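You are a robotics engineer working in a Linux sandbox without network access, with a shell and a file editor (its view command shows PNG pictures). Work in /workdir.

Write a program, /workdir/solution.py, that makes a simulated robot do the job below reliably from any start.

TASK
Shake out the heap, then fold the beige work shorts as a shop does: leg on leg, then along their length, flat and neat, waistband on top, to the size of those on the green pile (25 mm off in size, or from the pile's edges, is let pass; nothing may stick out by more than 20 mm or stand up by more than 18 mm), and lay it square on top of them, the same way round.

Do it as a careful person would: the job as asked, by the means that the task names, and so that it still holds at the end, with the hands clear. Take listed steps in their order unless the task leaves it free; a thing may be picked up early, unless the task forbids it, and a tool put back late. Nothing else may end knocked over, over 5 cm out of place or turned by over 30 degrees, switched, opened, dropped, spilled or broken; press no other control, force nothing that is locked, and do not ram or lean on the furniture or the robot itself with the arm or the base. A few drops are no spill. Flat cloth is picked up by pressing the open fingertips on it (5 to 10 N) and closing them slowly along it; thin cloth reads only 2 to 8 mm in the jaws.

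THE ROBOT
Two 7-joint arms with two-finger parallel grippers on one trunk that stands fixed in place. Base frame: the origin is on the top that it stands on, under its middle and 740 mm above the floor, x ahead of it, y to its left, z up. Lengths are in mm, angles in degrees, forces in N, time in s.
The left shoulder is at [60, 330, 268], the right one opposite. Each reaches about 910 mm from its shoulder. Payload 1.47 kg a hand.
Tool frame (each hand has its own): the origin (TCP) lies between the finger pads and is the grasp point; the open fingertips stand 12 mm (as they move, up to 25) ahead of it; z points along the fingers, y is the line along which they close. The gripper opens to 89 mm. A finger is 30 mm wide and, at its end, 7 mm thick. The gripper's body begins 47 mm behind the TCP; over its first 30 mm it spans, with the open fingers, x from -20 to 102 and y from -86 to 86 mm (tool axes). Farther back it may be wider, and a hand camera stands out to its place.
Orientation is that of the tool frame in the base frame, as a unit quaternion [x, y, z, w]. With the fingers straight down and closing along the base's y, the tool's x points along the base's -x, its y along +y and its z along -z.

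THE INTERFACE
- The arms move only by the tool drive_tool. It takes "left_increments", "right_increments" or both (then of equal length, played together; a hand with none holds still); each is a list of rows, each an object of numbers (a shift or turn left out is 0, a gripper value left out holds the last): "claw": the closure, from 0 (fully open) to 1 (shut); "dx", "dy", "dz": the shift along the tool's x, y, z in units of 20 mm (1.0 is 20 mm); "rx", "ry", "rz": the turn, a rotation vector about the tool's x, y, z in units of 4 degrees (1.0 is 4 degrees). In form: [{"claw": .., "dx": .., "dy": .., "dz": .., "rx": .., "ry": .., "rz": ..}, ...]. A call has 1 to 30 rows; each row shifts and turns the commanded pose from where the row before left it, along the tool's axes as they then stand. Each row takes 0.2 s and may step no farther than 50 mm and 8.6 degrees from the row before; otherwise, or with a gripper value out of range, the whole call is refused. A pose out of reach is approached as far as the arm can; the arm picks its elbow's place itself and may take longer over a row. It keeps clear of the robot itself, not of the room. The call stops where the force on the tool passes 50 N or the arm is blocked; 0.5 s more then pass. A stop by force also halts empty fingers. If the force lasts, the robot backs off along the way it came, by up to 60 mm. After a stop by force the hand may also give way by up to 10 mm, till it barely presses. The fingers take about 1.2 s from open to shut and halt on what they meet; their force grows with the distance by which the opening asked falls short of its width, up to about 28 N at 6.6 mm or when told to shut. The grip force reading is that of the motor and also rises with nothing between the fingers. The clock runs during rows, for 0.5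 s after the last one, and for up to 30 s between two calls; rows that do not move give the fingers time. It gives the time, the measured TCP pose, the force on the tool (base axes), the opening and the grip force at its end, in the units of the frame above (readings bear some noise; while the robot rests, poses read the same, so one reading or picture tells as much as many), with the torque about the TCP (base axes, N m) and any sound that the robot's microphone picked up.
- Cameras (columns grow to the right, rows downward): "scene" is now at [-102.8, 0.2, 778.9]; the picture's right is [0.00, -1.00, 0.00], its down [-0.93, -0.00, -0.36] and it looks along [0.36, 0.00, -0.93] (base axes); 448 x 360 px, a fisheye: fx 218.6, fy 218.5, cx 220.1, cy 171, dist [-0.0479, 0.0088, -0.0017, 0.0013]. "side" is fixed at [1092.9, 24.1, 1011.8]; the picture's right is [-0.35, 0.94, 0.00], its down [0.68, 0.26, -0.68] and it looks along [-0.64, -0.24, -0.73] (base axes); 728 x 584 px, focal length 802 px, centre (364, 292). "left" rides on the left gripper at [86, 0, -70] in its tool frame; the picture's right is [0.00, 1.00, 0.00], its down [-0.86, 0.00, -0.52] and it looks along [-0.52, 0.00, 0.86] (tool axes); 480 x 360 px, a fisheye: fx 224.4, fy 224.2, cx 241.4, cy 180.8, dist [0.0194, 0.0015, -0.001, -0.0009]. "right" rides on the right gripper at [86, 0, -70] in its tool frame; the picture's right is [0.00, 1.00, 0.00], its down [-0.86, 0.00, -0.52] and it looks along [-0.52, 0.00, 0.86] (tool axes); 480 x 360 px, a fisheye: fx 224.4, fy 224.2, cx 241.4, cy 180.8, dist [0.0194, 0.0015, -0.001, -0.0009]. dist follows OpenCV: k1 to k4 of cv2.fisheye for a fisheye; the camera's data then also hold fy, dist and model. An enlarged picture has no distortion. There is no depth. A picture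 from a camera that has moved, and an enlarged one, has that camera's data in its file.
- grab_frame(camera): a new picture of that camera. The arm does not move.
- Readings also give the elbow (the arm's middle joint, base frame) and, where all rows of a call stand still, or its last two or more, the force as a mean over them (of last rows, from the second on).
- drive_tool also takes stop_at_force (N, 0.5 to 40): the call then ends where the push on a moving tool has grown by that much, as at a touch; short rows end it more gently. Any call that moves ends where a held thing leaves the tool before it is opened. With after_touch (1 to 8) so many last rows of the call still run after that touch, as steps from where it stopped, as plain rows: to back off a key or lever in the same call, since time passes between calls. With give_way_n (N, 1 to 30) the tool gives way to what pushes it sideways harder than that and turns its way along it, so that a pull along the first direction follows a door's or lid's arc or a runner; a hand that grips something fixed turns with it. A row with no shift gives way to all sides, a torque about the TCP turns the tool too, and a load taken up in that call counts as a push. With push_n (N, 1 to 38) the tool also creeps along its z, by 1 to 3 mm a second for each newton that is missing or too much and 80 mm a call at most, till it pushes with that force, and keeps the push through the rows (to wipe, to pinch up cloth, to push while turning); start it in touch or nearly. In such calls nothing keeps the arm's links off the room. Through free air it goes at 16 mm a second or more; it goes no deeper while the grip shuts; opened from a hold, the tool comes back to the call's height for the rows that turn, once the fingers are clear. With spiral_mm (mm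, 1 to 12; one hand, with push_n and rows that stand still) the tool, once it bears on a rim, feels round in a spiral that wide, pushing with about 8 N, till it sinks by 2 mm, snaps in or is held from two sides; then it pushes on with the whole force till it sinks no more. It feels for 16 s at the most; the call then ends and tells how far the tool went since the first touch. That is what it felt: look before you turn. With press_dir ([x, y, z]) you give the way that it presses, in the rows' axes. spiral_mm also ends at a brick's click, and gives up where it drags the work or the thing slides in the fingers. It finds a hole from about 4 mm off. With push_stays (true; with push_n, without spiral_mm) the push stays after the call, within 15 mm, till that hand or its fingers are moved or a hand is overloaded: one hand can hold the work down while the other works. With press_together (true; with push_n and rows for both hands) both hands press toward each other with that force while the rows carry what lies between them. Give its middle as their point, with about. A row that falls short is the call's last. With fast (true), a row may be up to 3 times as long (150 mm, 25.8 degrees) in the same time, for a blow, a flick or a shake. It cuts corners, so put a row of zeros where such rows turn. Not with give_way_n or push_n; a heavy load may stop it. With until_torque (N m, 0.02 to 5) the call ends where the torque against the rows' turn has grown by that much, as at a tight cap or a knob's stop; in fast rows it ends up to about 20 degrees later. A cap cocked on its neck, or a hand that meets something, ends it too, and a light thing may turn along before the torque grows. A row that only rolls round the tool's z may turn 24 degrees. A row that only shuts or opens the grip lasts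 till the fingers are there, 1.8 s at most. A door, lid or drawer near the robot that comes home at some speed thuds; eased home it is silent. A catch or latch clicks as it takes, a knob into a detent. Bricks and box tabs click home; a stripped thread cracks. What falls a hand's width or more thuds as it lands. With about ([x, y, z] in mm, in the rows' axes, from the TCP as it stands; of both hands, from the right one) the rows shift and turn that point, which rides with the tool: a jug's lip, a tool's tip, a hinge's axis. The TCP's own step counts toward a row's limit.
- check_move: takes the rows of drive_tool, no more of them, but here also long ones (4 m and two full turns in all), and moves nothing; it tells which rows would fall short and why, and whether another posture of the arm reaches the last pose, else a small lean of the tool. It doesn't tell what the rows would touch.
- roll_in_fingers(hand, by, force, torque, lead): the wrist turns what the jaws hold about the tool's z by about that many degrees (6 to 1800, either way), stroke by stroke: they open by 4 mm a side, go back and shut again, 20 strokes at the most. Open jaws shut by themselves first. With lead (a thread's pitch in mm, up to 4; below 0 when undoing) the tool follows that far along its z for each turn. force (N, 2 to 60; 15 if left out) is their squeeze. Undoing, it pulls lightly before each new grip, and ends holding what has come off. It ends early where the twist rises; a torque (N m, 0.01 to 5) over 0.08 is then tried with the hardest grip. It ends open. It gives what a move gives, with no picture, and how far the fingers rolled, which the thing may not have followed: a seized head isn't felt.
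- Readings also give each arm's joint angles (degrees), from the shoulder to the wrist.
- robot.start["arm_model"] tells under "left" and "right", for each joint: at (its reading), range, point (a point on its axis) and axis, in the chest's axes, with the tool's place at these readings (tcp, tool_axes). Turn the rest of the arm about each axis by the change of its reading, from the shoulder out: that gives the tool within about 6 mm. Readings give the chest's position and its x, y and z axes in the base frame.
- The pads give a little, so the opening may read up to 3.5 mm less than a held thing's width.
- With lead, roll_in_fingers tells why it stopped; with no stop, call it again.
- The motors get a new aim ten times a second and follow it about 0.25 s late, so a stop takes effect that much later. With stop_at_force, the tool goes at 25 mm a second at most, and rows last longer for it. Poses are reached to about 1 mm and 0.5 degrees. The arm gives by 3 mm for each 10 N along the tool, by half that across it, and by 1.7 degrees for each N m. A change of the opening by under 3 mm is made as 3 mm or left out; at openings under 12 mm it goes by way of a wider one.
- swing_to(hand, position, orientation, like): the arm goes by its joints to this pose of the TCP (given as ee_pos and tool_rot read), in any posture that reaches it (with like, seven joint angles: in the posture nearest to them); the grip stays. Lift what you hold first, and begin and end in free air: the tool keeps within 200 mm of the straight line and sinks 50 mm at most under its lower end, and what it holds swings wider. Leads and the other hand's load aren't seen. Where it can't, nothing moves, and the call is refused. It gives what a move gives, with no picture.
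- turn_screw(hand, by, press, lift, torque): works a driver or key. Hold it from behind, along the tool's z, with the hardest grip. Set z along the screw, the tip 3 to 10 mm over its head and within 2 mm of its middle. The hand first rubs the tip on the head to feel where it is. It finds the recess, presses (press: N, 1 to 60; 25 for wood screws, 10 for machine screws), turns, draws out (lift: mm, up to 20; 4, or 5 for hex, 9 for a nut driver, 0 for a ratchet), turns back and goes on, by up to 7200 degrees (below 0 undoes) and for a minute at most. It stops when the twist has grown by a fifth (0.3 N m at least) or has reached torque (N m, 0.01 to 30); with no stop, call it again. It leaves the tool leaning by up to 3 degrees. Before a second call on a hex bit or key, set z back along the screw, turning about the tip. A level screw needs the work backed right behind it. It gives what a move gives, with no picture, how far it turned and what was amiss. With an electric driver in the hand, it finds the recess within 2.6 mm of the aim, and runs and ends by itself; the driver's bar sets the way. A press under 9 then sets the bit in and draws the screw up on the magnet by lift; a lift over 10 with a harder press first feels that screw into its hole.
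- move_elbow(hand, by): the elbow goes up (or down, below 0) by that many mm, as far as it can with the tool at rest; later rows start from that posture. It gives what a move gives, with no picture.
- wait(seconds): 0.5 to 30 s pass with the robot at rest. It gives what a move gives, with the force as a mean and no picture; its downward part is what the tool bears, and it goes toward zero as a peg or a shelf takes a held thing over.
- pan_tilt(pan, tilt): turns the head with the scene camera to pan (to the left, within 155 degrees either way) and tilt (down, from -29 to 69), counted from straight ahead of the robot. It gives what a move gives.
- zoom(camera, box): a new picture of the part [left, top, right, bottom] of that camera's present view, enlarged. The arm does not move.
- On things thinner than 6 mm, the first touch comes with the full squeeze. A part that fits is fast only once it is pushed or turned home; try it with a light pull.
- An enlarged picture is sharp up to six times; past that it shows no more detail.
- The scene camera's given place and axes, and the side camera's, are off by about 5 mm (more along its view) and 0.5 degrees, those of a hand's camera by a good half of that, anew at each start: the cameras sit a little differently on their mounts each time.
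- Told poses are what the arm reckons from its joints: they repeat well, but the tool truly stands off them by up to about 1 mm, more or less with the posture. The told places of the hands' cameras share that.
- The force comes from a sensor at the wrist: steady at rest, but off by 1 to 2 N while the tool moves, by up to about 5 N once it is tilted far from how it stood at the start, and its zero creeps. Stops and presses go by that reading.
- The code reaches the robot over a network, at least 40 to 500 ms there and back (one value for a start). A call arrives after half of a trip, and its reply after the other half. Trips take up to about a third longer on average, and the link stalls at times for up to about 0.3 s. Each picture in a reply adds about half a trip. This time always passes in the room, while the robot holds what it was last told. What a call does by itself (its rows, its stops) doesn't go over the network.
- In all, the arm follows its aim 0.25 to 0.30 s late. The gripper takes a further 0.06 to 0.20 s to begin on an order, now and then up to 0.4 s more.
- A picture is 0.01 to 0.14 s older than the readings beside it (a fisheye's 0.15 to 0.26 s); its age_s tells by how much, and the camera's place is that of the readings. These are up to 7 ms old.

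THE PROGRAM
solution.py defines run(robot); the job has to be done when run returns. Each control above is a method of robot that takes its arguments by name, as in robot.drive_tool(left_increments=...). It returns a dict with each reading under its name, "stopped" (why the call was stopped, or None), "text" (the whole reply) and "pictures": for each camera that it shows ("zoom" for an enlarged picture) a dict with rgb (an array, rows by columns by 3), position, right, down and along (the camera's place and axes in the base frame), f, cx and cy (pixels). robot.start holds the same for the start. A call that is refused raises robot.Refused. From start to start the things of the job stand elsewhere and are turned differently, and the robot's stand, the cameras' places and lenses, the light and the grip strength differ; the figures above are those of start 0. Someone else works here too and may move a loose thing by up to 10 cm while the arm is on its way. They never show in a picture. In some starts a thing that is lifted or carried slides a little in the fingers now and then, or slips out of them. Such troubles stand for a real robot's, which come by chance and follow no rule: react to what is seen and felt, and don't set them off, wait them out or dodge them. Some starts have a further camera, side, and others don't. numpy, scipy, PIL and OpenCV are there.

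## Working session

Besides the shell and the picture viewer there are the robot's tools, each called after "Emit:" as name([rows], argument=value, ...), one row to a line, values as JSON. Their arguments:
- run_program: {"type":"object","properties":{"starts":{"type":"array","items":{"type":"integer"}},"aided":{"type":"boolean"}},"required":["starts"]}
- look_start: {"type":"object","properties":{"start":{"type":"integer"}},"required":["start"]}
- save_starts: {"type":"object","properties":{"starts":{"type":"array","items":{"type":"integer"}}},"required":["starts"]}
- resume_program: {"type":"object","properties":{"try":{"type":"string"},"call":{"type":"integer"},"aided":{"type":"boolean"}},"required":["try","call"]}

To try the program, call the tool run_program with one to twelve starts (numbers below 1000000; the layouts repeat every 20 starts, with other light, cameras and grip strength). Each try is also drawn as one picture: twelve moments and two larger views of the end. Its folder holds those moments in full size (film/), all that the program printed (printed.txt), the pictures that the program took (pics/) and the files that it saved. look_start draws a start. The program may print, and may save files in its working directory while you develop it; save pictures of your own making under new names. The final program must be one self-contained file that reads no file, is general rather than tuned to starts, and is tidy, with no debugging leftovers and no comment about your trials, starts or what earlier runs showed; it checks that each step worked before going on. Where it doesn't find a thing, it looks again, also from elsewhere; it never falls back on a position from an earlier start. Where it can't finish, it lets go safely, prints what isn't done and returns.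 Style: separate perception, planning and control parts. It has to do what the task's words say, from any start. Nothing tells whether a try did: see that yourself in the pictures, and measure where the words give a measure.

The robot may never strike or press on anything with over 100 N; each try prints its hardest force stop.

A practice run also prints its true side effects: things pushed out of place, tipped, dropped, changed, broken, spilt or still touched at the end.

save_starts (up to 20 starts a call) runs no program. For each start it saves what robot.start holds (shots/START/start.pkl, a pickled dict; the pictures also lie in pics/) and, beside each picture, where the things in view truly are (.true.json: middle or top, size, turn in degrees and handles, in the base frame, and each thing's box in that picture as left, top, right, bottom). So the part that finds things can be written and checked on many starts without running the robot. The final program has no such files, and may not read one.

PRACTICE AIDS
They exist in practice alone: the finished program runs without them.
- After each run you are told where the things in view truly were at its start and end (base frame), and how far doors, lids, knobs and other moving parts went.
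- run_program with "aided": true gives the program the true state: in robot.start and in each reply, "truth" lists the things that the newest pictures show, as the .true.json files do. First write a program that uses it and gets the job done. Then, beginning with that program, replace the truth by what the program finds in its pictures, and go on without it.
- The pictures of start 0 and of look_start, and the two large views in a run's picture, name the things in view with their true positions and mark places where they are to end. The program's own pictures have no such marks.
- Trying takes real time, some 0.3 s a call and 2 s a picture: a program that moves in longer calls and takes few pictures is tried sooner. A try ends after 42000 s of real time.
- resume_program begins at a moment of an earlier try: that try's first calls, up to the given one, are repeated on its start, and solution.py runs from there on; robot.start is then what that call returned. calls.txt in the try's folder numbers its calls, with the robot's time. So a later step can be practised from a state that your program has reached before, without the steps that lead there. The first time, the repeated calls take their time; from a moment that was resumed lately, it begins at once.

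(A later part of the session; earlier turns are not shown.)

```bash
cd /workdir; sed -n 260,510p dev/d_job.py
```

```text
        return self.arms.span()

    def recover(self, keep=True):
        """After a setback one hand at most keeps its hold; if it has lifted the shorts, it draws them out on the table."""
        arms = self.arms
        with suppress(Setback):
            arms.check_hold()
        if self.anchor not in arms.holding:
            self.anchor = None
        lifted = arms.holding - set(arms.below(HANDS, 100))
        holders = ([self.anchor] if self.anchor else sorted(lifted, reverse=True))[:keep]
        if busy := (arms.holding | set(arms.below(HANDS, HOVER_Z + 40))) - set(holders):
            self.let_go(sorted(busy))
        arms.stretched = set()
        for hand in lifted & set(holders):
            self.trail(hand)

    # Shaking out

    def trail(self, hand):
        """Lifts and shakes the shorts with one hand and lays them down behind it. It holds on to an end of the waistband."""
        arms, ways = self.arms, trail_path(hand, self.arms.pose(hand), self.edge, self.pile)
        self.tried, self.ends, self.reached, self.hold = [ways[-1][:2]], {}, 0, ways[-1][:2]
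        log('trail', hand)
        self.park(other(hand))
        arms.move({hand: ways[:1]})
        arms.make_room(hand, ways[1:], 25)
        arms.move({hand: ways[1:2]})
        trouble(self, 'hang', hand)  # debug
        arms.move({hand: [ways[1] - [0, 0, 70, 0, 0, 0], ways[1]] * 2}, step=100, fast=True)
        arms.move({hand: ways[2:3]})
        arms.call('wait', seconds=.5)
        arms.move({hand: ways[3:]}, room=10)
        if hand != self.anchor:
            self.let_go([hand])

    def take_and_trail(self, grip, is_end=False):
        self.take([grip], {grip.hand: trail_path(grip.hand, grip.above(TOUCH_Z), self.edge, self.pile)})
        self.anchor = grip.hand if is_end else None
        self.trail(grip.hand)

    def is_fresh(self, xy):
        """Whether these places are off the pile and have not been tried."""
        return np.all([self.pile.beyond(xy) > 15] + [np.linalg.norm(xy - place, axis=-1) > 45 for place in self.tried], 0)

    def ease(self, grip):
        """How well a hand gets at its grip, with the other hand parked. Fingers that lean out of the cloth pinch badly."""
        parked = self.arms.chains[other(grip.hand)].best_posture([PARK[other(grip.hand)]])[0]
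        room, lean = self.arms.foresee(grip.hand, grip.approach(), parked)[1], grip.above(TOUCH_Z)[4:]
        return min(room, 35) - np.linalg.norm(lean) - 6 * max(0, -lean @ grip.spot.inward)

    def likely_ends(self, scene):
        """The corners that may be ends of the waistband, the likeliest first. What hung lowest is an end if it has stitches."""
        corners = sorted(scene.corners, key=Corner.merit, reverse=True)
        left = [scene.corner_at(place) for place in self.ends.values() if corners]
        if self.hold is None:
            return left + corners
        lowest = [corner for corner in corners if corner.stitches >= 10 and np.linalg.norm(corner.tip - self.hold) > 420]
        lowest.sort(key=lambda corner: corner.stitches + np.linalg.norm(corner.tip - self.hold) / 4, reverse=True)
        return left + lowest + [corner for corner in corners if corner.is_sure()]

    def take_one_end(self, scene):
        """Takes a likely end of the waistband, with the camera facing along the band, or fetches it for the hand of that side."""
        for corner in self.likely_ends(scene):
            if self.is_fresh(corner.tip):
                self.tried.append(corner.tip)
                own, helper = Grip(corner.hand(), corner, NIP, bearing(corner.band)), Grip(other(corner.hand()), corner)
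                log('first', own.hand, own.xy, own.yaw, bearing(corner.inward), 'ease', self.ease(own), self.ease(helper))
                if self.ease(own) > 5:
                    return self.take_and_trail(own, is_end=True)
                if self.ease(helper) > -10:
                    return self.fetch(helper, scene)
        self.hang_by_far_tip(scene)

    def fetch(self, grip, scene):
        ways = {grip.hand: fetching_path(grip, scene.points.mean(0))}
        self.take([grip], ways)
        self.arms.move(ways, step=30)
        self.tried, self.ends = [], {grip.hand: self.arms.tip(grip.hand)}
        self.let_go([grip.hand])

    def hang_by_far_tip(self, scene):
        """Trails the shorts by the place farthest from the last hold. From a hem, an end of the waistband hangs lowest."""
        distances = np.linalg.norm(scene.rim - (BASE['right'] if self.hold is None else self.hold), axis=1)
        for _ in range(8):
            tip = Corner(scene.rim, np.argmax(distances * self.is_fresh(scene.rim) * (scene.rim[:, 0] < self.edge - 15)))
            self.tried.append(tip.tip)
            grip = max((Grip(hand, tip, PLEAT) for hand in HANDS[::1 if tip.tip[1] > -80 else -1]), key=self.ease)
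            log('far tip', grip.hand, grip.xy, self.ease(grip))
            if self.ease(grip) > 0:
                return self.take_and_trail(grip)
        self.tried = []
        self.pull_out(scene, (350, 0), 0)

    def pull_out(self, scene, near, level):
        """Takes the shorts by a tuft well inside their outline, and trails them over the table."""
        hand = 'left' if scene.points[:, 1].mean() > 0 else 'right'
        log('pull_out', hand)
        self.take_and_trail(Grip(hand, scene.thick_spot(near), TUFT, level=level))

    def take_other_end(self, scene):
        """Takes the waistband as far from the held end as the trailed shorts show it, and spreads them."""
        hand, holder = other(self.anchor), self.arms.pose(self.anchor)
        merit = partial(far_end_merit, holder=holder, scene=scene)
        corner = max((corner for corner in scene.corners if self.is_fresh(corner.tip)), key=merit, default=None)
        log('far ends', np.array([merit(corner) for corner in scene.corners]))
        if corner is None or merit(corner) < -8:
            self.tried.append(holder[:2])
            self.let_go([self.anchor])
            return self.take_one_end(scene)
        self.tried.append(corner.tip)
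        grip, spread = Grip(hand, corner, NIP, bearing(corner.tip - holder[:2])), Spread(self.edge, self.pile, self.anchor)
        log('second', grip.hand, grip.xy, grip.yaw, np.linalg.norm(corner.tip - holder[:2]))
        self.take([grip], {hand: [grip.above(200), *spread.preview[hand]]})
        self.spread(spread)

    def spread(self, spread):
        """Stretches the waistband, shakes, and draws the shorts onto the table. With part of the band, the end is held on to."""
        arms = self.arms
        arms.move({hand: [reach(hand, arms.tip(hand), 200, arms.pose(hand)[3])] for hand in HANDS})
        arms.move(spread.ways(spread.hang, np.clip(arms.span() - 10, 190, 320)))
        for hand in HANDS:
            arms.make_room(hand, spread.preview[hand], 15)
        span = min(self.stretch(heading(90), TENSION) - 3, WAIST + 20)
        partly = self.reached + 40 < span < WAIST - 53
        log('span', span, 'partly' * int(partly))
        arms.move(spread.ways(spread.hang, span - 10))
        trouble(self, 'spread')  # debug
        arms.move(spread.ways(spread.shake, span - 10), step=120, fast=True)
        arms.move(spread.ways(spread.sweep(span) if partly else spread.draw, span), step=35)
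        self.tried, self.reached, self.hold = [], span, (arms.tip('left') + arms.tip('right')) / 2
        self.ends = {} if partly else {hand: arms.tip(hand) for hand in HANDS}
        self.let_go([other(self.anchor)] if partly else HANDS)

    def shake_out(self):
        """One step toward shorts that lie flat. Gives their lay once they do."""
        scene = self.survey()
        if self.pile is None:
            self.find_pile(GRID[largest(scene.colours['green'])])
        if self.anchor:
            return self.take_other_end(scene)
        if np.mean(self.pile.beyond(scene.points) < 0) > .25:
            return self.pull_out(self.look_at_packet(), self.pile.frame.place(0, 150), PILE_TOP + 15)
        if len(self.ends) == 2 and scene.corners:
            lay = Lay(scene, self.ends)
            if lay.is_flat():
                return lay
            if not lay.is_wide():
                self.tried += [corner.tip for corner in lay.corners.values()]
        return self.take_one_end(scene)

    # Folding

    def fold_leg_on_leg(self, lay):
        """Turns the right half over onto the left one. Gives the halved shorts as they then lie."""
        frame = lay.frame
        along = min(420, frame.local(np.array([self.edge - 30, frame.origin[1] - 270]))[0])
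        grips = [Grip('right', frame.edge_spot(lay.scene.rim, along, -1)), Grip('left', lay.corners['right'])]
        ways = {grip.hand: turning_path(grip, frame, {'left': 0, 'right': 25}[grip.hand]) for grip in grips}
        log('F1')
        self.arms.stretched, self.ends = {'right'}, {}
        self.take(grips, ways)
        trouble(self, 'F1', ways=ways)  # debug
        self.arms.move(ways, step=30)
        self.let_go()
        self.find_pile(self.pile.points)
        halved, _ = self.look('right', [frame.place(210, 150), *LOOKOUTS], partial(Scene, level=18))
        note(self, halved, 'half')
        if lay.halving_error(halved) > 35:
            raise Setback('the legs do not lie on each other')
        return halved

    def fold_onto_pile(self, lay, halved):
        """Lifts the halved shorts by both ends of the second fold and draws the two hanging parts onto the pile."""
        arms, pile, grips = self.arms, self.pile, cross_fold_grips(lay, halved)
        lift = {grip.hand: lifting_path(grip, lay.frame, pile) for grip in grips}
        log('F2', [grip.spot.tip for grip in grips])
        arms.stretched = {'right'}
        self.take(grips, {hand: lift[hand] + laying_path(hand, pile, 200) for hand in HANDS})
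        arms.move(lift, step=30)
        span = self.stretch(lay.frame.axes[1], 2.5) - 4
        log('span', span)
        ways = {hand: laying_path(hand, pile, span) for hand in HANDS}
        arms.move({hand: way[:1] for hand, way in ways.items()}, step=30)
        trouble(self, 'F2')  # debug
        arms.move({hand: way[1:] for hand, way in ways.items()}, step=25)
        self.let_go(z=220)

    def pat_flat(self, packet):
        rows = patting_rows(self.pile.frame, packet)
        self.arms.begin('left', [rows[0][0] + [0, 0, 100, 0, 0, 0], rows[0][-2], rows[-1][1]])
        self.arms.jaws({'left': 20})
        for row in rows:
            self.arms.move({'left': row[:1]})
            for first in range(0, len(row), 15):
                try:
                    self.arms.move({'left': row[first:first + 15]})
                except Setback:
                    log('HARD PAT')
                    self.arms.rise(['left'])
            if row is rows[2] or row is rows[5]: peek(self)  # debug
        self.arms.rise(['left'], 220)

    def checked_packet(self, most):
        packet = self.look_at_packet()
        if packet.misfit > most:
            raise Setback(f'the folded shorts are {packet.misfit:.0f} mm off the edges or the size of the pile')
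        return packet

    def fold(self, lay):
        self.fold_onto_pile(lay, self.fold_leg_on_leg(lay))
        self.pat_flat(self.checked_packet(28))
        self.checked_packet(23)

    def work(self, steps=30):
        """Gives what went wrong last, or None once the job is done. A place where a grip failed gets a second try."""
        failure, setbacks = 'the shorts do not come to lie flat', 0
        for _ in range(steps):
            try:
                if setbacks:
                    self.recover(keep=setbacks < 3)
                if lay := self.shake_out():
                    return self.fold(lay)
                setbacks = 0
            except Setback as setback:
                log('SETBACK', setback)
                failure, setbacks = str(setback), setbacks + 1
                if setbacks == 1:
                    self.tried = self.tried[:-1]
        return failure

    def clear_away(self):
        self.anchor = None
        for step in (self.recover, partial(self.recover, keep=False), *(partial(self.park, hand) for hand in HANDS)):
            with suppress(Setback):
                step()


def run(robot):
    job = Job(robot)
    failure = job.work()
    job.clear_away()
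    if failure:
        print(f'Not done: the shorts do not lie folded on the pile; {failure}.')
```

```bash
cd /workdir; for s in 60 71 64 67; do echo "=== $s"; grep -v "^t=\|own \|pair_room\|^confirm" runs/035_start$s/log.txt | sed 's/\(\.[0-9]\)[0-9]*/\1/g' | cut -c1-210; done
```

```text
=== 60
VARY {'again': ['left', 'right', 'left', 'right', 'left', 'right']}
VIEW 1 survey t=8 B[ 299 -195] w13 a97 -[ 363 -301] w0 a106 -[ 503 -283] w14 a116 -[ 554 -164] w11 a116 -[ 527 -116] w2 a97 -[492 -89] w4 a124 A[343 -51] w0 a129 -[ 289 -112] w10 a118
pile [316.  330.8] 1.5 [ -1.2  -1.1 272.9 300.7]
first right [ 310.1 -194.6] 91.0 1.0 ease 35.0 35.0
trail right
VIEW 2 survey t=68 -[570  -5] w2 a136 h[501 258] w6 a87 -[373 199] w5 a97 A[339 -81] w2 a106
far ends [-46.2 -85.8 -40.3   3. ]
second left [348.9 -85.4] 64.4 267.5
span 354.1 
VIEW 3 survey t=128 B[ 201 -191] w28 a117 A[203 170] w20 a88
lay [203.3 170.2] [ 200.5 -191.4] 361.5 [201.8 -18.6] -0.4 5.4 519.8
FLAT t=128
AGAIN left
first left [211.1 162.4] -134.9 -44.9 ease -34.9 35.0
VIEW 4 survey t=170 B[ 195 -182] w29 a129 h[ 665 -302] w4 a94 -[667 -45] w3 a97 -[667  24] w1 a94 h[635 274] w1 a90 -[208  16] w9 a113
first left [218.8  12.6] -110.0 -20.0 ease 35.0 35.0
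trail left
VIEW 5 survey t=219 -[ 299 -123] w6 a117 -[ 327 -146] w14 a96 -[ 475 -205] w0 a110 -[ 526 -205] w2 a92
far ends [  6.   12.  -54.7 -56.6]
second right [ 331.4 -136.3] -23.7 355.1
span 374.3 
VIEW 6 survey t=268 -[ 194 -183] w5 a78 -[194 174] w5 a69
lay [194.2 174.1] [ 194.1 -183. ] 357.0 [194.3  -6.5] 3.4 19.9 274.9
far tip left [658.8 159. ] 35.0
MISS [('left', Bite(opening=36.0, inset=24.0, sweep=0.0, tilt=0.0, thickness=1.0), array(0.))]
MISS [('left', Bite(opening=36.0, inset=48.0, sweep=0.0, tilt=0.0, thickness=1.0), array(0.))]
MISS [('left', Bite(opening=36.0, inset=48.0, sweep=0.0, tilt=0.0, thickness=1.0), array(0.))]
SETBACK the cloth does not come up between the fingers
VIEW 7 survey t=335 -[ 194 -183] w4 a75 -[195 174] w5 a70
lay [195.4 174.4] [ 194.3 -183.1] 357.5 [194.8  -4.3] 3.3 18.2 275.0
far tip left [661.3 156.3] 35.0
MISS [('left', Bite(opening=36.0, inset=24.0, sweep=0.0, tilt=0.0, thickness=1.0), array(0.))]
MISS [('left', Bite(opening=36.0, inset=48.0, sweep=0.0, tilt=0.0, thickness=1.0), array(0.))]
MISS [('left', Bite(opening=36.0, inset=48.0, sweep=0.0, tilt=0.0, thickness=1.0), array(0.))]
SETBACK the cloth does not come up between the fingers
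VIEW 8 survey t=400 -[ 194 -183] w4 a79 -[195 174] w6 a70
lay [194.5 174.3] [ 194.2 -183. ] 357.3 [194.3  -4.3] 3.4 18.7 275.6
far tip right [655.9 -73.8] 35.0
trail right
make_room right 8.3 24.1
make_room right 8.8 35.3
VIEW 9 survey t=461 -[ 344 -356] w9 a108 -[644   7] w23 a99 -[570 169] w14 a131 -[520 197] w1 a115 -[432 202] w5 a118 -[ 354 -141] w1 a71
OUT OF BUDGET
=== 71
VARY {'again': ['left', 'right', 'left', 'right', 'left', 'right']}
VIEW 1 survey t=8 -[ 311 -289] w0 a123 -[ 448 -292] w14 a119 -[ 519 -183] w1 a118 -[ 500 -132] w1 a97 -[ 469 -102] w3 a128 A[328 -40] w0 a124 -[266 -91] w9 a116 B[ 263 -175] w9 a94
pile [279.9 267.7] -1.0 [ -0.6  -1.3 277.  304.1]
first right [ 273.6 -176.3] 82.7 -7.2 ease 18.8 35.0
trail right
VIEW 2 survey t=60 -[ 560 -254] w2 a137 -[490 224] w7 a91 -[360 155] w2 a107 A[336 -93] w20 a106 -[ 316 -195] w25 a106
far ends [-46.  -47.6 -30.2  10.6 -52.8]
second left [344.7 -99.7] 53.6 254.3
make_room right 6.2 30.1
span 370.3 
VIEW 3 survey t=117 B[ 219 -228] w33 a115 A[224 141] w23 a80
lay [223.7 141.5] [ 219.4 -228.1] 369.6 [221.5 -49.3] -0.6 6.9 517.1
FLAT t=117
AGAIN left
first left [230.8 133.1] -139.8 -49.8 ease 14.0 35.0
trail left
VIEW 4 survey t=164 h[ 542 -353] w2 a94 h[550 -97] w2 a108 -[318 -96] w1 a180
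far ends [-91.7 -39.  -18.2]
far tip right [ 528.  -333.3] 35.0
trail right
make_room right -134.3 47.4
VIEW 5 survey t=220 h[ 337 -351] w2 a135 -[ 371 -365] w4 a118 -[ 496 -242] w1 a119 -[573   0] w49 a116 -[553  70] w26 a120 -[447 226] w1 a123 -[342 172] w5 a101 -[296  79] w1 a126 -[ 268 -213] w1 a110
first right [541.9  69.8] -87.4 -177.4 ease 35.0 35.0
trail right
make_room right 20.7 25.7
VIEW 6 survey t=268 B[ 311 -165] w43 a108 -[570  51] w2 a88 h[534 233] w2 a104 -[330 -39] w1 a176
far ends [  5.6 -47.3 -87.3 -16.5]
second left [ 321.2 -160.5] 112.2 188.3
make_room right -126.9 22.4
span 245.5 partly
VIEW 7 survey t=317 -[313  35] w4 a153
far ends [-9.7]
far tip left [612.3 123.4] 35.0
trail left
VIEW 8 survey t=371 h[219  75] w1 a109 -[ 553 -245] w0 a108 B[521  89] w21 a128
far tip right [ 544.4 -222.5] 35.0
trail right
make_room right 17.9 45.9
VIEW 9 survey t=419 -[ 413 -350] w1 a132 -[546 139] w2 a100 -[516 151] w0 a114 -[387 -36] w5 a138 -[ 352 -107] w3 a104 -[ 321 -158] w8 a132 h[ 278 -229] w1 a107
far tip left [518.5 127.3] 35.0
trail left
VIEW 10 survey t=468 -[341 -87] w12 a98 h[ 545 -228] w6 a84 h[556 -46] w1 a101 -[252 200] w6 a132
OUT OF BUDGET
=== 64
VARY {'again': ['right', 'left', 'right', 'left', 'right']}
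VIEW 1 survey t=8 B[ 408 -284] w12 a99 -[ 475 -382] w2 a85 -[ 507 -401] w3 a118 -[ 618 -367] w22 a117 -[ 656 -237] w23 a114 -[ 629 -194] w2 a101 -[ 593 -170] w3 a126 A[ 442 -138] w1 a133 -[ 393 -201] w20 a116
pile [341.8 331. ] 5.5 [ -0.6  -0.7 273.3 301.4]
first right [ 418.8 -282.6] 95.7 5.7 ease 35.0 30.0
trail right
VIEW 2 survey t=67 h[509 254] w0 a93 A[349 -45] w16 a104 -[ 333 -187] w21 a118
far ends [-59.6  13.2 -52.1]
second left [357.  -52.3] 50.4 301.1
span 328.7 
VIEW 3 survey t=120 B[ 205 -186] w11 a132 -[663 -39] w4 a85 -[665  16] w0 a87 A[204 158] w24 a121
lay [204.4 158.1] [ 204.6 -186.2] 344.3 [204.5 -14. ] 0.0 6.4 510.9
FLAT t=120
AGAIN right
first right [ 214.  -180.4] 121.4 31.4 ease -54.0 13.6
VIEW 4 survey t=158 -[220 -47] w3 a116 h[ 605 -306] w2 a95 -[655 -54] w0 a87 -[660  10] w1 a92 A[200 151] w28 a123
first right [227.8 -39.7] 134.8 44.8 ease 35.0 35.0
trail right
VIEW 5 survey t=200 -[558 103] w0 a115 h[512 170] w0 a88 -[478 181] w0 a82 -[350 -36] w1 a136 -[293 -80] w6 a76
far ends [-63.7 -74.3 -40.   -3.1   6.1]
second left [303.4 -83.6] 72.9 279.1
span 345.9 
VIEW 6 survey t=254 -[ 193 -186] w27 a100 -[401 138] w0 a133 -[363 129] w0 a36 -[418 108] w0 a125 -[314 137] w1 a115 -[286 154] w20 a88 -[204 163] w0 a82
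lay [204.1 162.7] [ 193.2 -185.9] 348.6 [199.  -21.6] 1.7 47.9 296.1
far tip left [659.5 147.9] 35.0
MISS [('left', Bite(opening=36.0, inset=24.0, sweep=0.0, tilt=0.0, thickness=1.0), array(0.))]
MISS [('left', Bite(opening=36.0, inset=48.0, sweep=0.0, tilt=0.0, thickness=1.0), array(0.))]
MISS [('left', Bite(opening=36.0, inset=48.0, sweep=0.0, tilt=0.0, thickness=1.0), array(0.))]
SETBACK the cloth does not come up between the fingers
VIEW 7 survey t=323 -[ 193 -186] w33 a103 -[203 163] w0 a82
lay [203.2 162.7] [ 193.3 -185.9] 348.7 [198.4 -17.6] 1.3 15.5 300.1
far tip left [654. 106.] 35.0
MISS [('left', Bite(opening=36.0, inset=24.0, sweep=0.0, tilt=0.0, thickness=1.0), array(0.))]
trail left
VIEW 8 survey t=402 -[ 382 -201] w6 a101 -[ 511 -283] w9 a106 B[ 571 -266] w16 a89 -[478  33] w0 a28 -[402  -1] w1 a50 -[359 -17] w0 a76
first right [ 562.5 -259.5] -127.5 142.4 ease 35.0 -102.3
trail right
VIEW 9 survey t=452 -[594 -91] w0 a132 -[579  34] w2 a118 -[606 113] w1 a92 -[608 140] w0 a119 h[611 216] w0 a45 -[ 298 -141] w10 a168
OUT OF BUDGET
=== 67
VARY {'spread': 'right', 'again': ['right', 'left', 'right', 'left', 'right']}
VIEW 1 survey t=8 B[ 367 -329] w8 a95 -[ 496 -403] w5 a123 -[ 590 -316] w18 a122 -[ 577 -178] w14 a117 -[ 528 -148] w7 a96 A[ 336 -180] w0 a131 -[ 319 -260] w7 a119
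pile [342.5 231.2] 1.0 [ -0.6  -1.5 275.3 303.1]
first right [ 376.8 -323.1] 120.0 30.0 ease 35.0 22.0
trail right
VIEW 2 survey t=62 -[606 -74] w2 a117 -[546 172] w1 a111 h[499 182] w1 a121 -[449 171] w2 a75 A[308 -77] w17 a95
far ends [-29.6 -41.9 -44.9 -35.1  11.2]
second left [318.2 -82. ] 62.9 276.2
make_room right 12.6 34.4
span 348.6 
DROP spread right
SETBACK the right hand has lost the shorts
trail left
VIEW 3 survey t=134 h[ 386 -183] w2 a102 h[ 506 -220] w4 a118 -[ 573 -210] w2 a78 -[586 -97] w0 a109 A[301 194] w1 a57
far tip right [ 559.7 -190.3] 35.0
trail right
make_room right 14.3 27.0
make_room right -5.7 47.4
VIEW 4 survey t=184 -[ 416 -372] w5 a141 A[535 -76] w4 a73 h[591 143] w3 a104 h[551 163] w2 a123 -[379  52] w1 a99
far tip left [552.8 138.4] 35.0
trail left
VIEW 5 survey t=235 -[290   0] w0 a119 -[ 405 -216] w46 a112 h[ 537 -301] w2 a93 -[309 199] w6 a115 h[263 199] w29 a85
far tip right [ 540.6 -275.6] 35.0
trail right
make_room right -13.3 47.4
VIEW 6 survey t=292 h[ 366 -346] w1 a131 -[ 394 -364] w4 a108 -[ 529 -264] w1 a126 -[ 566 -225] w0 a85 -[630  20] w0 a133 A[595 187] w17 a77 -[448 152] w35 a97 -[ 352 -112] w1 a132
first right [457.8 147.3] 62.3 -27.6 ease 35.0 35.0
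MISS [('right', Bite(opening=32.0, inset=11.0, sweep=0.0, tilt=0.0, thickness=1.0), array(0.))]
trail right
make_room right 19.2 1.7
VIEW 7 survey t=355 h[638  74] w2 a94 -[439 -25] w1 a106 -[ 305 -155] w3 a108
far ends [-62.    6.4  -2.9]
second left [450.2 -22.3] 104.0 326.3
make_room right -24.0 46.6
SETBACK the right arm has no room for its move
VIEW 8 survey t=387 h[638  74] w0 a95 -[444 -29] w2 a130 -[ 305 -155] w3 a107
far ends [-64.   -0.4  -2.7]
second left [454.1 -24.1] 116.1 323.3
make_room right -24.0 46.6
SETBACK the right arm has no room for its move
VIEW 9 survey t=413 h[637  75] w0 a89 -[ 306 -153] w4 a108
far ends [-64.3  -2.5]
second left [ 314.  -160.5] 48.0 206.5
make_room right -24.0 31.5
SETBACK the right arm has no room for its move
VIEW 10 survey t=445 A[ 302 -297] w21 a84 h[ 398 -372] w17 a103 -[645  78] w0 a92 -[ 293 -177] w2 a137
far tip left [627.   61.9] 35.0
trail left
VIEW 11 survey t=502 -[ 384 -241] w50 a104 -[ 450 -243] w37 a126 h[ 508 -289] w1 a110 -[ 644 -107] w2 a100 -[500  63] w0 a85 h[308 212] w0 a112
OUT OF BUDGET
```

```bash
cd /workdir; for s in 65 68 70 62 66 73; do echo "=== $s"; grep -v "^t=\|own \|pair_room\|^confirm" runs/035_start$s/log.txt | sed 's/\(\.[0-9]\)[0-9]*/\1/g' | cut -c1-210; done
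```

```text
=== 65
VARY {'hang': 1, 'again': ['left', 'right', 'left', 'right', 'left', 'right']}
VIEW 1 survey t=8 -[ 406 -349] w1 a88 -[ 436 -374] w8 a126 -[ 552 -377] w8 a113 -[ 628 -269] w16 a113 -[ 615 -218] w8 a99 -[ 589 -180] w5 a118 A[ 454 -103] w3 a137 -[ 386 -148] w13 a116 B[ 374 -230] w7 a97
pile [336.9 314.3] -1.5 [ -0.9  -1.3 275.2 303.3]
first right [ 384.8 -232.4] 75.6 -14.3 ease 35.0 35.0
trail right
DROP hang right
SETBACK the right hand has lost the shorts
VIEW 2 survey t=56 -[ 352 -201] w9 a72 -[ 441 -243] w2 a95 -[ 487 -235] w8 a130 -[ 536 -142] w3 a134 -[543 -66] w1 a135 -[499  -1] w7 a100 -[387  43] w5 a127 h[339   1] w5 a114 A[325 -60] w12 a91 -[ 294 -121] w
far tip left [396.8  20.1] 35.0
trail left
VIEW 3 survey t=107 -[278 -10] w2 a88 h[ 385 -262] w1 a111 -[ 417 -269] w14 a95 -[272 208] w0 a138 -[230 162] w4 a134
first left [ 415.3 -257.9] 10.6 100.6 ease 35.0 35.0
trail left
VIEW 4 survey t=158 -[282  -1] w0 a101 -[ 329 -123] w0 a127 -[ 391 -301] w1 a115 h[ 449 -306] w2 a83 h[ 469 -281] w1 a129 -[ 522 -263] w17 a83 A[ 536 -215] w6 a106 -[ 517 -127] w16 a130
far ends [ -3.8  -0.2 -38.4 -40.4 -77.9 -47.5 -54.2 -26.9]
second right [ 338.9 -127.2] -112.0 334.8
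span 398.0 
VIEW 5 survey t=211 -[198  53] w1 a94 A[ 435 -347] w5 a99 B[593 -52] w21 a100 h[212 196] w0 a108 -[187 179] w1 a64
lay [212.2 196.4] [ 434.7 -346.6] 586.8 [326.9 -86.6] 16.2 85.4 39.4
far tip right [ 478.1 -320.5] 35.0
MISS [('right', Bite(opening=36.0, inset=24.0, sweep=0.0, tilt=0.0, thickness=1.0), array(0.))]
MISS [('right', Bite(opening=36.0, inset=48.0, sweep=0.0, tilt=0.0, thickness=1.0), array(0.))]
MISS [('right', Bite(opening=36.0, inset=48.0, sweep=0.0, tilt=0.0, thickness=1.0), array(0.))]
SETBACK the cloth does not come up between the fingers
VIEW 6 survey t=268 -[198  53] w1 a92 A[ 435 -347] w3 a100 B[593 -51] w21 a101 -[350 164] w0 a138 h[212 196] w0 a107 -[186 179] w1 a63
lay [211.7 196.3] [ 435.4 -346.5] 587.0 [326.9 -86.6] 16.3 85.9 39.3
far tip right [ 478.  -320.7] 35.0
MISS [('right', Bite(opening=36.0, inset=24.0, sweep=0.0, tilt=0.0, thickness=1.0), array(0.))]
MISS [('right', Bite(opening=36.0, inset=48.0, sweep=0.0, tilt=0.0, thickness=1.0), array(0.))]
MISS [('right', Bite(opening=36.0, inset=48.0, sweep=0.0, tilt=0.0, thickness=1.0), array(0.))]
SETBACK the cloth does not come up between the fingers
VIEW 7 survey t=324 -[199  54] w1 a94 A[ 435 -346] w5 a96 B[593 -51] w20 a100 h[213 196] w0 a102 -[186 180] w1 a61
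lay [212.9 196.3] [ 435.3 -346.3] 586.4 [327.5 -86.5] 16.2 85.5 37.8
far tip left [569.6 -57.7] 35.0
trail left
VIEW 8 survey t=374 -[317 -98] w23 a98 -[ 338 -138] w1 a136 h[ 507 -272] w0 a96 h[587 -88] w1 a126 -[549   7] w0 a93 B[277 223] w34 a102
first right [325.1 -90.6] 133.3 43.3 ease 35.0 35.0
MISS [('right', Bite(opening=32.0, inset=11.0, sweep=0.0, tilt=0.0, thickness=1.0), array(0.))]
trail right
VIEW 9 survey t=432 B[ 296 -119] w12 a123 h[589 -32] w1 a114 -[581  55] w1 a103 -[592 151] w1 a132 h[582 189] w0 a121 -[298 -52] w4 a167
far ends [  0.2 -35.7 -51.1 -81.9 -87.4 -12.5]
second left [ 306.  -114.8] 110.7 241.0
span 265.3 partly
VIEW 10 survey t=475 -[ 670 -324] w4 a97 -[ 667 -106] w7 a126 -[669 164] w3 a103 B[286  38] w35 a120
OUT OF BUDGET
=== 68
VARY {'hang': 1, 'again': ['left', 'right', 'left', 'right', 'left', 'right']}
VIEW 1 survey t=8 B[ 368 -236] w13 a94 -[ 443 -333] w1 a89 -[ 475 -346] w1 a127 -[ 585 -302] w23 a116 -[ 617 -175] w16 a115 -[ 584 -130] w6 a95 -[ 547 -108] w4 a124 A[394 -87] w0 a130 -[ 348 -155] w11 a117
pile [365.  253.2] 1.5 [ -0.6  -1.4 275.3 303.3]
first right [ 379.3 -234.7] 97.8 7.8 ease 35.0 35.0
trail right
DROP hang right
SETBACK the right hand has lost the shorts
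VIEW 2 survey t=68 -[ 330 -152] w7 a77 -[ 359 -200] w2 a126 -[ 374 -236] w2 a137 -[491  17] w5 a100 B[416   6] w3 a83 A[383 -21] w16 a86 -[322 -46] w14 a104
far tip left [490.4  -7.5] 35.0
trail left
VIEW 3 survey t=129 h[306 -94] w2 a104 -[379 -86] w5 a59 -[405 -56] w16 a101 -[425 -32] w16 a96 A[461   9] w1 a53 h[472  50] w3 a111 -[283 217] w0 a126 -[258 194] w0 a127
far tip right [361.7 -69. ] 35.0
trail right
VIEW 4 survey t=189 -[ 371 -351] w4 a119 -[ 414 -362] w4 a127 -[ 507 -240] w2 a128 -[574 120] w9 a122 A[532 177] w3 a103 -[426 137] w0 a141 -[380 100] w2 a120 -[362  74] w2 a113 -[ 360 -175] w1 a131
far tip left [523.6 154.7] 35.0
trail left
VIEW 5 survey t=246 -[277 187] w3 a78 -[289 148] w1 a107 -[ 338 -230] w3 a112 -[ 520 -240] w2 a112 -[ 545 -215] w1 a107 B[549 -40] w41 a129 -[531  35] w2 a119 A[328 198] w1 a117 A[313 198] w3 a30
far tip right [ 507.  -219.5] 35.0
trail right
make_room right 13.0 47.4
VIEW 6 survey t=311 -[ 347 -344] w5 a114 -[609 -12] w13 a136 -[586 158] w0 a99 h[516 201] w1 a74 -[ 326 -121] w2 a93
far tip left [508.8 178.2] 35.0
trail left
VIEW 7 survey t=369 -[215 -15] w0 a100 -[ 363 -263] w1 a99 -[ 461 -320] w2 a131 -[ 542 -352] w1 a83 -[521   3] w2 a67 -[417 158] w0 a126 -[263 189] w20 a118
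far tip right [ 533.4 -329.8] 35.0
trail right
make_room right 9.5 47.4
VIEW 8 survey t=426 B[ 275 -269] w23 a101 -[ 364 -372] w3 a100 -[ 410 -356] w4 a130 -[589  78] w0 a114 -[554  91] w1 a89 -[401  12] w15 a126 -[373 -55] w4 a122
first right [ 283.8 -262.5] 125.6 35.6 ease -25.0 35.0
VIEW 9 survey t=468 -[ 526 -145] w3 a135 -[610  65] w1 a106 -[589  81] w1 a112 -[433  73] w8 a90 -[392  43] w4 a107 B[302  34] w15 a126 -[ 216 -101] w0 a97
OUT OF BUDGET
=== 70
VARY {'hang': 1, 'again': ['left', 'right', 'left', 'right', 'left', 'right']}
VIEW 1 survey t=8 B[ 356 -322] w9 a95 -[ 482 -399] w2 a122 -[ 579 -316] w13 a123 -[ 570 -178] w18 a118 -[ 523 -145] w2 a95 h[ 449 -132] w1 a125 A[ 329 -171] w0 a129 -[ 310 -252] w17 a116
pile [335.3 315.7] 1.0 [ -0.6  -0.7 276.1 304.6]
first right [ 365.9 -316.3] 118.3 28.3 ease 35.0 27.0
trail right
DROP hang right
SETBACK the right hand has lost the shorts
VIEW 2 survey t=60 -[303 -97] w0 a89 -[ 354 -176] w3 a133 -[ 441 -207] w6 a85 -[ 521 -196] w0 a135 -[ 558 -194] w1 a111 -[501  21] w1 a128 -[467  18] w1 a113 -[361  10] w11 a91
far tip left [492.2  -1.1] 35.0
trail left
VIEW 3 survey t=110 -[ 285 -118] w5 a95 h[ 422 -203] w48 a136 -[ 558 -194] w38 a98 -[449 125] w4 a85 -[349 209] w8 a135 -[312 235] w4 a114 -[253 198] w3 a119
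first right [ 552.2 -185.4] -145.3 124.6 ease 35.0 -6.5
trail right
VIEW 4 survey t=160 -[ 280 -226] w22 a122 -[562  23] w2 a115 -[594  47] w0 a100 h[481 275] w2 a84 -[ 296 -146] w1 a176
far ends [-78.5 -43.4 -51.7 -61.7 -25.7]
far tip left [476.1 251.8] 35.0
trail left
VIEW 5 survey t=225 -[253 -13] w3 a49 -[310 -35] w3 a118 -[307 -55] w3 a116 -[ 334 -295] w1 a108 -[ 552 -249] w14 a101 h[ 543 -207] w6 a123 -[534 -26] w47 a87 -[298 236] w1 a123
first right [ 541.9 -244.7] -114.2 155.7 ease 35.0 -54.6
trail right
VIEW 6 survey t=273 -[ 511 -240] w2 a92 -[632  74] w2 a123 h[598 141] w11 a133 -[567 172] w2 a125 -[410 143] w1 a98 -[399  76] w13 a109 -[379 -41] w2 a178
far ends [-87.4 -65.6 -66.4 -81.2 -28.3  -5.5 -17.1]
second left [410.3  76.8] 96.2 421.6
make_room right 1.3 35.5
span 398.0 
VIEW 7 survey t=329 h[ 185 -214] w1 a73 -[ 220 -243] w1 a80 -[ 382 -143] w1 a99 -[472 -71] w1 a102 -[532 220] w36 a133 -[421 263] w29 a135 -[207 178] w4 a105
lay [206.7 177.7] [ 184.9 -213.5] 391.8 [195.2  -5.9] 2.8 138.8 295.7
far tip left [677.  111.3] 35.0
MISS [('left', Bite(opening=36.0, inset=24.0, sweep=0.0, tilt=0.0, thickness=1.0), array(0.))]
MISS [('left', Bite(opening=36.0, inset=48.0, sweep=0.0, tilt=0.0, thickness=1.0), array(0.))]
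MISS [('left', Bite(opening=36.0, inset=48.0, sweep=0.0, tilt=0.0, thickness=1.0), array(0.))]
SETBACK the cloth does not come up between the fingers
VIEW 8 survey t=394 h[ 185 -215] w2 a73 -[ 220 -243] w1 a79 -[ 382 -143] w1 a99 -[473 -72] w1 a100 -[421 264] w5 a136 -[212 177] w2 a100
lay [212.3 176.6] [ 185.2 -214.6] 392.0 [198.3  -7. ] 2.0 146.3 294.5
far tip left [677.2 123.8] 35.0
MISS [('left', Bite(opening=36.0, inset=24.0, sweep=0.0, tilt=0.0, thickness=1.0), array(0.))]
MISS [('left', Bite(opening=36.0, inset=48.0, sweep=0.0, tilt=0.0, thickness=1.0), array(0.))]
MISS [('left', Bite(opening=36.0, inset=48.0, sweep=0.0, tilt=0.0, thickness=1.0), array(0.))]
SETBACK the cloth does not come up between the fingers
VIEW 9 survey t=458 h[ 185 -215] w1 a73 -[ 220 -243] w1 a79 -[ 382 -143] w1 a100 -[473 -72] w1 a99 -[535 226] w27 a134 -[421 263] w4 a136 -[212 177] w4 a104
OUT OF BUDGET
=== 62
VARY {'hang': 1, 'again': ['left', 'right', 'left', 'right', 'left', 'right']}
VIEW 1 survey t=8 B[ 234 -308] w5 a91 -[ 327 -414] w1 a121 -[ 445 -355] w17 a121 -[ 476 -226] w0 a120 -[ 438 -181] w0 a100 A[ 244 -160] w0 a126 -[ 207 -229] w10 a118
pile [255.9 264.1] 3.0 [ -0.7  -1.2 275.1 303.1]
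first right [ 245.2 -305.3] 102.3 12.3 ease -90.6 35.0
VIEW 2 survey t=56 -[ 177 -201] w1 a96 -[ 397 -261] w1 a127 -[ 428 -218] w1 a105 -[ 411 -181] w1 a129 h[ 453 -134] w5 a120 A[425 -11] w0 a123 -[357  24] w22 a116 B[294  30] w17 a104 -[ 190 -122] w1 a119
first right [293.1  19.5] -6.8 -96.8 ease 35.0 35.0
trail right
DROP hang right
SETBACK the right hand has lost the shorts
VIEW 3 survey t=95 -[ 336 -194] w20 a78 -[ 437 -197] w7 a91 -[ 551 -193] w0 a116 -[538 -29] w0 a113 -[492  -8] w5 a123 -[401  28] w14 a98 h[368   2] w3 a128 A[326 -46] w1 a92 -[ 289 -116] w1 a136
far tip left [412.1   5.3] 35.0
trail left
VIEW 4 survey t=149 -[191   1] w0 a119 h[281 -98] w2 a95 -[343 -76] w2 a128 h[400 -47] w2 a122 A[471  52] w0 a105 -[427 108] w0 a124 -[318 207] w5 a118
far tip right [291.3 -76.2] 35.0
trail right
VIEW 5 survey t=207 -[ 356 -354] w0 a63 -[ 496 -143] w4 a116 -[538  84] w27 a114 -[509 110] w26 a85 -[485 114] w1 a88 h[374 215] w0 a91 -[320 149] w1 a135
first right [510.9  98.7] 10.4 -79.5 ease 35.0 35.0
trail right
make_room right -163.7 10.2
make_room right -39.8 59.8
REFUSED swing_to right [409. -92. 720.] [ -30.  -18.   34.   62.   35.   93. -151.] swing_to was refused: it found no way there; nothing moved
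SETBACK the right arm has no room for its move
trail right
make_room right -161.8 43.4
VIEW 6 survey t=268 -[ 530 -117] w7 a101 -[542   4] w1 a108 -[504 106] w4 a49 -[303 -72] w0 a132
far ends [-22.7 -35.4 -51.2  -4.8]
second left [314.1 -74. ] 77.9 281.0
span 294.6 partly
VIEW 7 survey t=316 -[293  32] w1 a135
far ends [-5.4]
second left [302.8  28.3] 69.2 282.4
span 293.6 
VIEW 8 survey t=364 -[533 209] w2 a98
lay [532.5 209.1] [532.5 209.1] 0.0 [544.5 210.4] -84.0 2.5 394.2
far tip left [542.2 151. ] 35.0
trail left
VIEW 9 survey t=416 -[ 246 -168] w2 a131 -[ 433 -321] w3 a95 h[ 531 -287] w1 a85 -[ 511 -172] w0 a126 h[311 203] w6 a109 -[267 187] w1 a108 -[ 252 -124] w1 a99
far tip right [ 512.1 -271.3] 35.0
trail right
make_room right -0.5 47.4
VIEW 10 survey t=478 h[ 359 -363] w1 a95 -[ 403 -371] w1 a111 -[433 201] w1 a101 -[360 181] w3 a88 -[ 283 -231] w0 a90
OUT OF BUDGET
=== 66
VARY {'F1': 'right'}
VIEW 1 survey t=8 -[ 385 -283] w0 a87 -[ 530 -307] w7 a111 -[ 609 -208] w17 a111 -[ 598 -156] w3 a98 -[ 575 -117] w4 a120 A[443 -37] w1 a129 -[373 -80] w10 a114 B[ 357 -161] w14 a96
pile [325.9 244.5] 3.5 [ -0.8  -1.2 274.8 302.5]
first right [ 367.8 -164.4] 72.7 -17.2 ease 35.0 35.0
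trail right
VIEW 2 survey t=71 -[516 216] w4 a110 h[474 210] w4 a121 -[421 186] w5 a88 A[342 -68] w35 a104
far ends [-49.5 -49.5 -36.7  17.8]
second left [349.3 -77. ] 39.0 277.7
span 358.8 
VIEW 3 survey t=135 B[ 235 -252] w29 a134 A[239 116] w17 a86
lay [239.3 116.2] [ 234.9 -252.1] 368.3 [237. -74.] -0.6 6.7 519.4
FLAT t=135
F1
DROP F1 right
SETBACK the right hand has lost the shorts
trail left
VIEW 4 survey t=215 h[ 339 -133] w2 a114 h[ 547 -375] w1 a80 B[300 201] w26 a126
far tip right [ 539.2 -352.6] 35.0
trail right
make_room right 16.6 47.4
VIEW 5 survey t=271 -[ 400 -369] w6 a68 h[534 156] w3 a85 h[528 118] w1 a129 -[469 118] w29 a129 A[353 -49] w35 a95
first left [469.2 106.8] -179.5 -89.5 ease 35.0 35.0
trail left
VIEW 6 survey t=318 h[ 525 -238] w5 a137 -[ 566 -181] w0 a114 h[ 597 -154] w1 a100 -[291 -98] w0 a179
far ends [-65.1 -57.8 -54.6 -20.1]
far tip right [ 486.8 -249.4] 35.0
trail right
make_room right -1.9 47.4
VIEW 7 survey t=380 h[ 349 -351] w2 a56 -[ 404 -372] w11 a117 -[352 -48] w6 a141 -[ 350 -161] w0 a115
far tip left [653.7 128.5] 35.0
trail left
VIEW 8 survey t=437 -[305 -21] w7 a57 -[ 391 -262] w2 a89 -[ 573 -261] w1 a126 A[ 609 -189] w7 a88 -[300 222] w4 a131 -[241  98] w6 a126
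far tip right [ 554.2 -245.2] 35.0
trail right
make_room right 9.1 18.9
make_room right -11.8 47.4
VIEW 9 survey t=495 -[ 361 -367] w7 a132 -[ 410 -370] w3 a136 -[ 506 -268] w1 a122 -[495  78] w0 a118 -[406  69] w0 a133
OUT OF BUDGET
=== 73
VARY {'F2': 'left'}
VIEW 1 survey t=8 -[ 292 -253] w13 a117 B[ 341 -321] w8 a91 -[ 463 -392] w3 a123 -[ 559 -304] w14 a121 -[ 548 -171] w6 a117 -[ 501 -140] w3 a98 A[ 309 -173] w1 a132
pile [358.2 273.3] 4.0 [ -0.8  -0.8 276.3 305. ]
first right [ 350.6 -315.1] 121.1 31.1 ease 35.0 26.3
trail right
VIEW 2 survey t=60 -[594 -27] w0 a127 h[502 206] w5 a101 -[373 120] w2 a85 A[344 -82] w10 a103
far ends [-43.  -44.8 -21.3   6.5]
second left [352.1 -89.5] 49.3 263.1
make_room right 7.6 29.0
span 364.6 
VIEW 3 survey t=122 B[ 214 -219] w34 a129 A[220 151] w19 a77
lay [220.5 151.3] [ 214.1 -218.5] 369.8 [217.2 -41.6] -0.4 6.4 519.8
FLAT t=122
F1
pile [358.  273.4] 4.0 [ -0.7  -0.8 276.5 305. ]
VIEW 4 half t=176
half right [ 6.  4.  2.  0. -0. -1. -1. -1. -1. -2. -3. -3. -1. 13. 16. 23. 23. 22. 22. 23.] left [-1.  0.  0.  0.  1.  1.  1.  1.  1.  0.  0. -0.  0.  3. -1. -1. -1. -1. -1.  1.] near -5.3
F2 [array([441.2, -45.8]), array([443.4, 212.2])]
span 218.4
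DROP F2 left
SETBACK the left hand has lost the shorts
trail right
VIEW 5 survey t=245 -[ 353 -362] w3 a108 A[ 572 -196] w1 a109 A[ 554 -168] w1 a128 -[ 474 -138] w5 a134 h[385 -63] w3 a104 -[342 -74] w3 a122 -[323 -95] w7 a122 -[ 286 -126] w2 a101
far tip left [376.7 -85.7] 35.0
trail left
VIEW 6 survey t=297 -[ 295 -180] w0 a125 -[ 358 -252] w3 a79 -[ 455 -245] w11 a112 -[ 530 -201] w21 a92 -[379 227] w0 a82 -[316 236] w18 a84 -[232 139] w9 a97
first right [ 520.7 -195.9] -118.7 151.2 ease 35.0 15.0
trail right
VIEW 7 survey t=341 -[ 573 -143] w2 a134 h[594  58] w3 a105 h[582  88] w3 a109 -[516 134] w2 a102 B[ 320 -144] w10 a170
far ends [-37.2 -51.5 -56.2 -62.4 -20. ]
far tip left [514.7 109.7] 35.0
trail left
VIEW 8 survey t=402 -[261  81] w1 a125 h[ 406 -249] w1 a82 -[ 493 -192] w3 a85 -[ 593 -102] w0 a121 -[595  24] w1 a120 -[315 221] w1 a129 -[282 220] w2 a98
far tip right [ 401.6 -225.9] 35.0
trail right
VIEW 9 survey t=449 -[ 295 -169] w3 a92 -[ 353 -349] w6 a139 -[614   7] w1 a121 B[590 210] w32 a111 -[416 193] w0 a114
first right [581.1 203.7] -53.7 -143.7 ease -54.9 35.0
VIEW 10 survey t=486 -[ 296 -168] w1 a93 -[519  58] w8 a133 -[370 137] w5 a102 -[279  94] w4 a107
OUT OF BUDGET
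```

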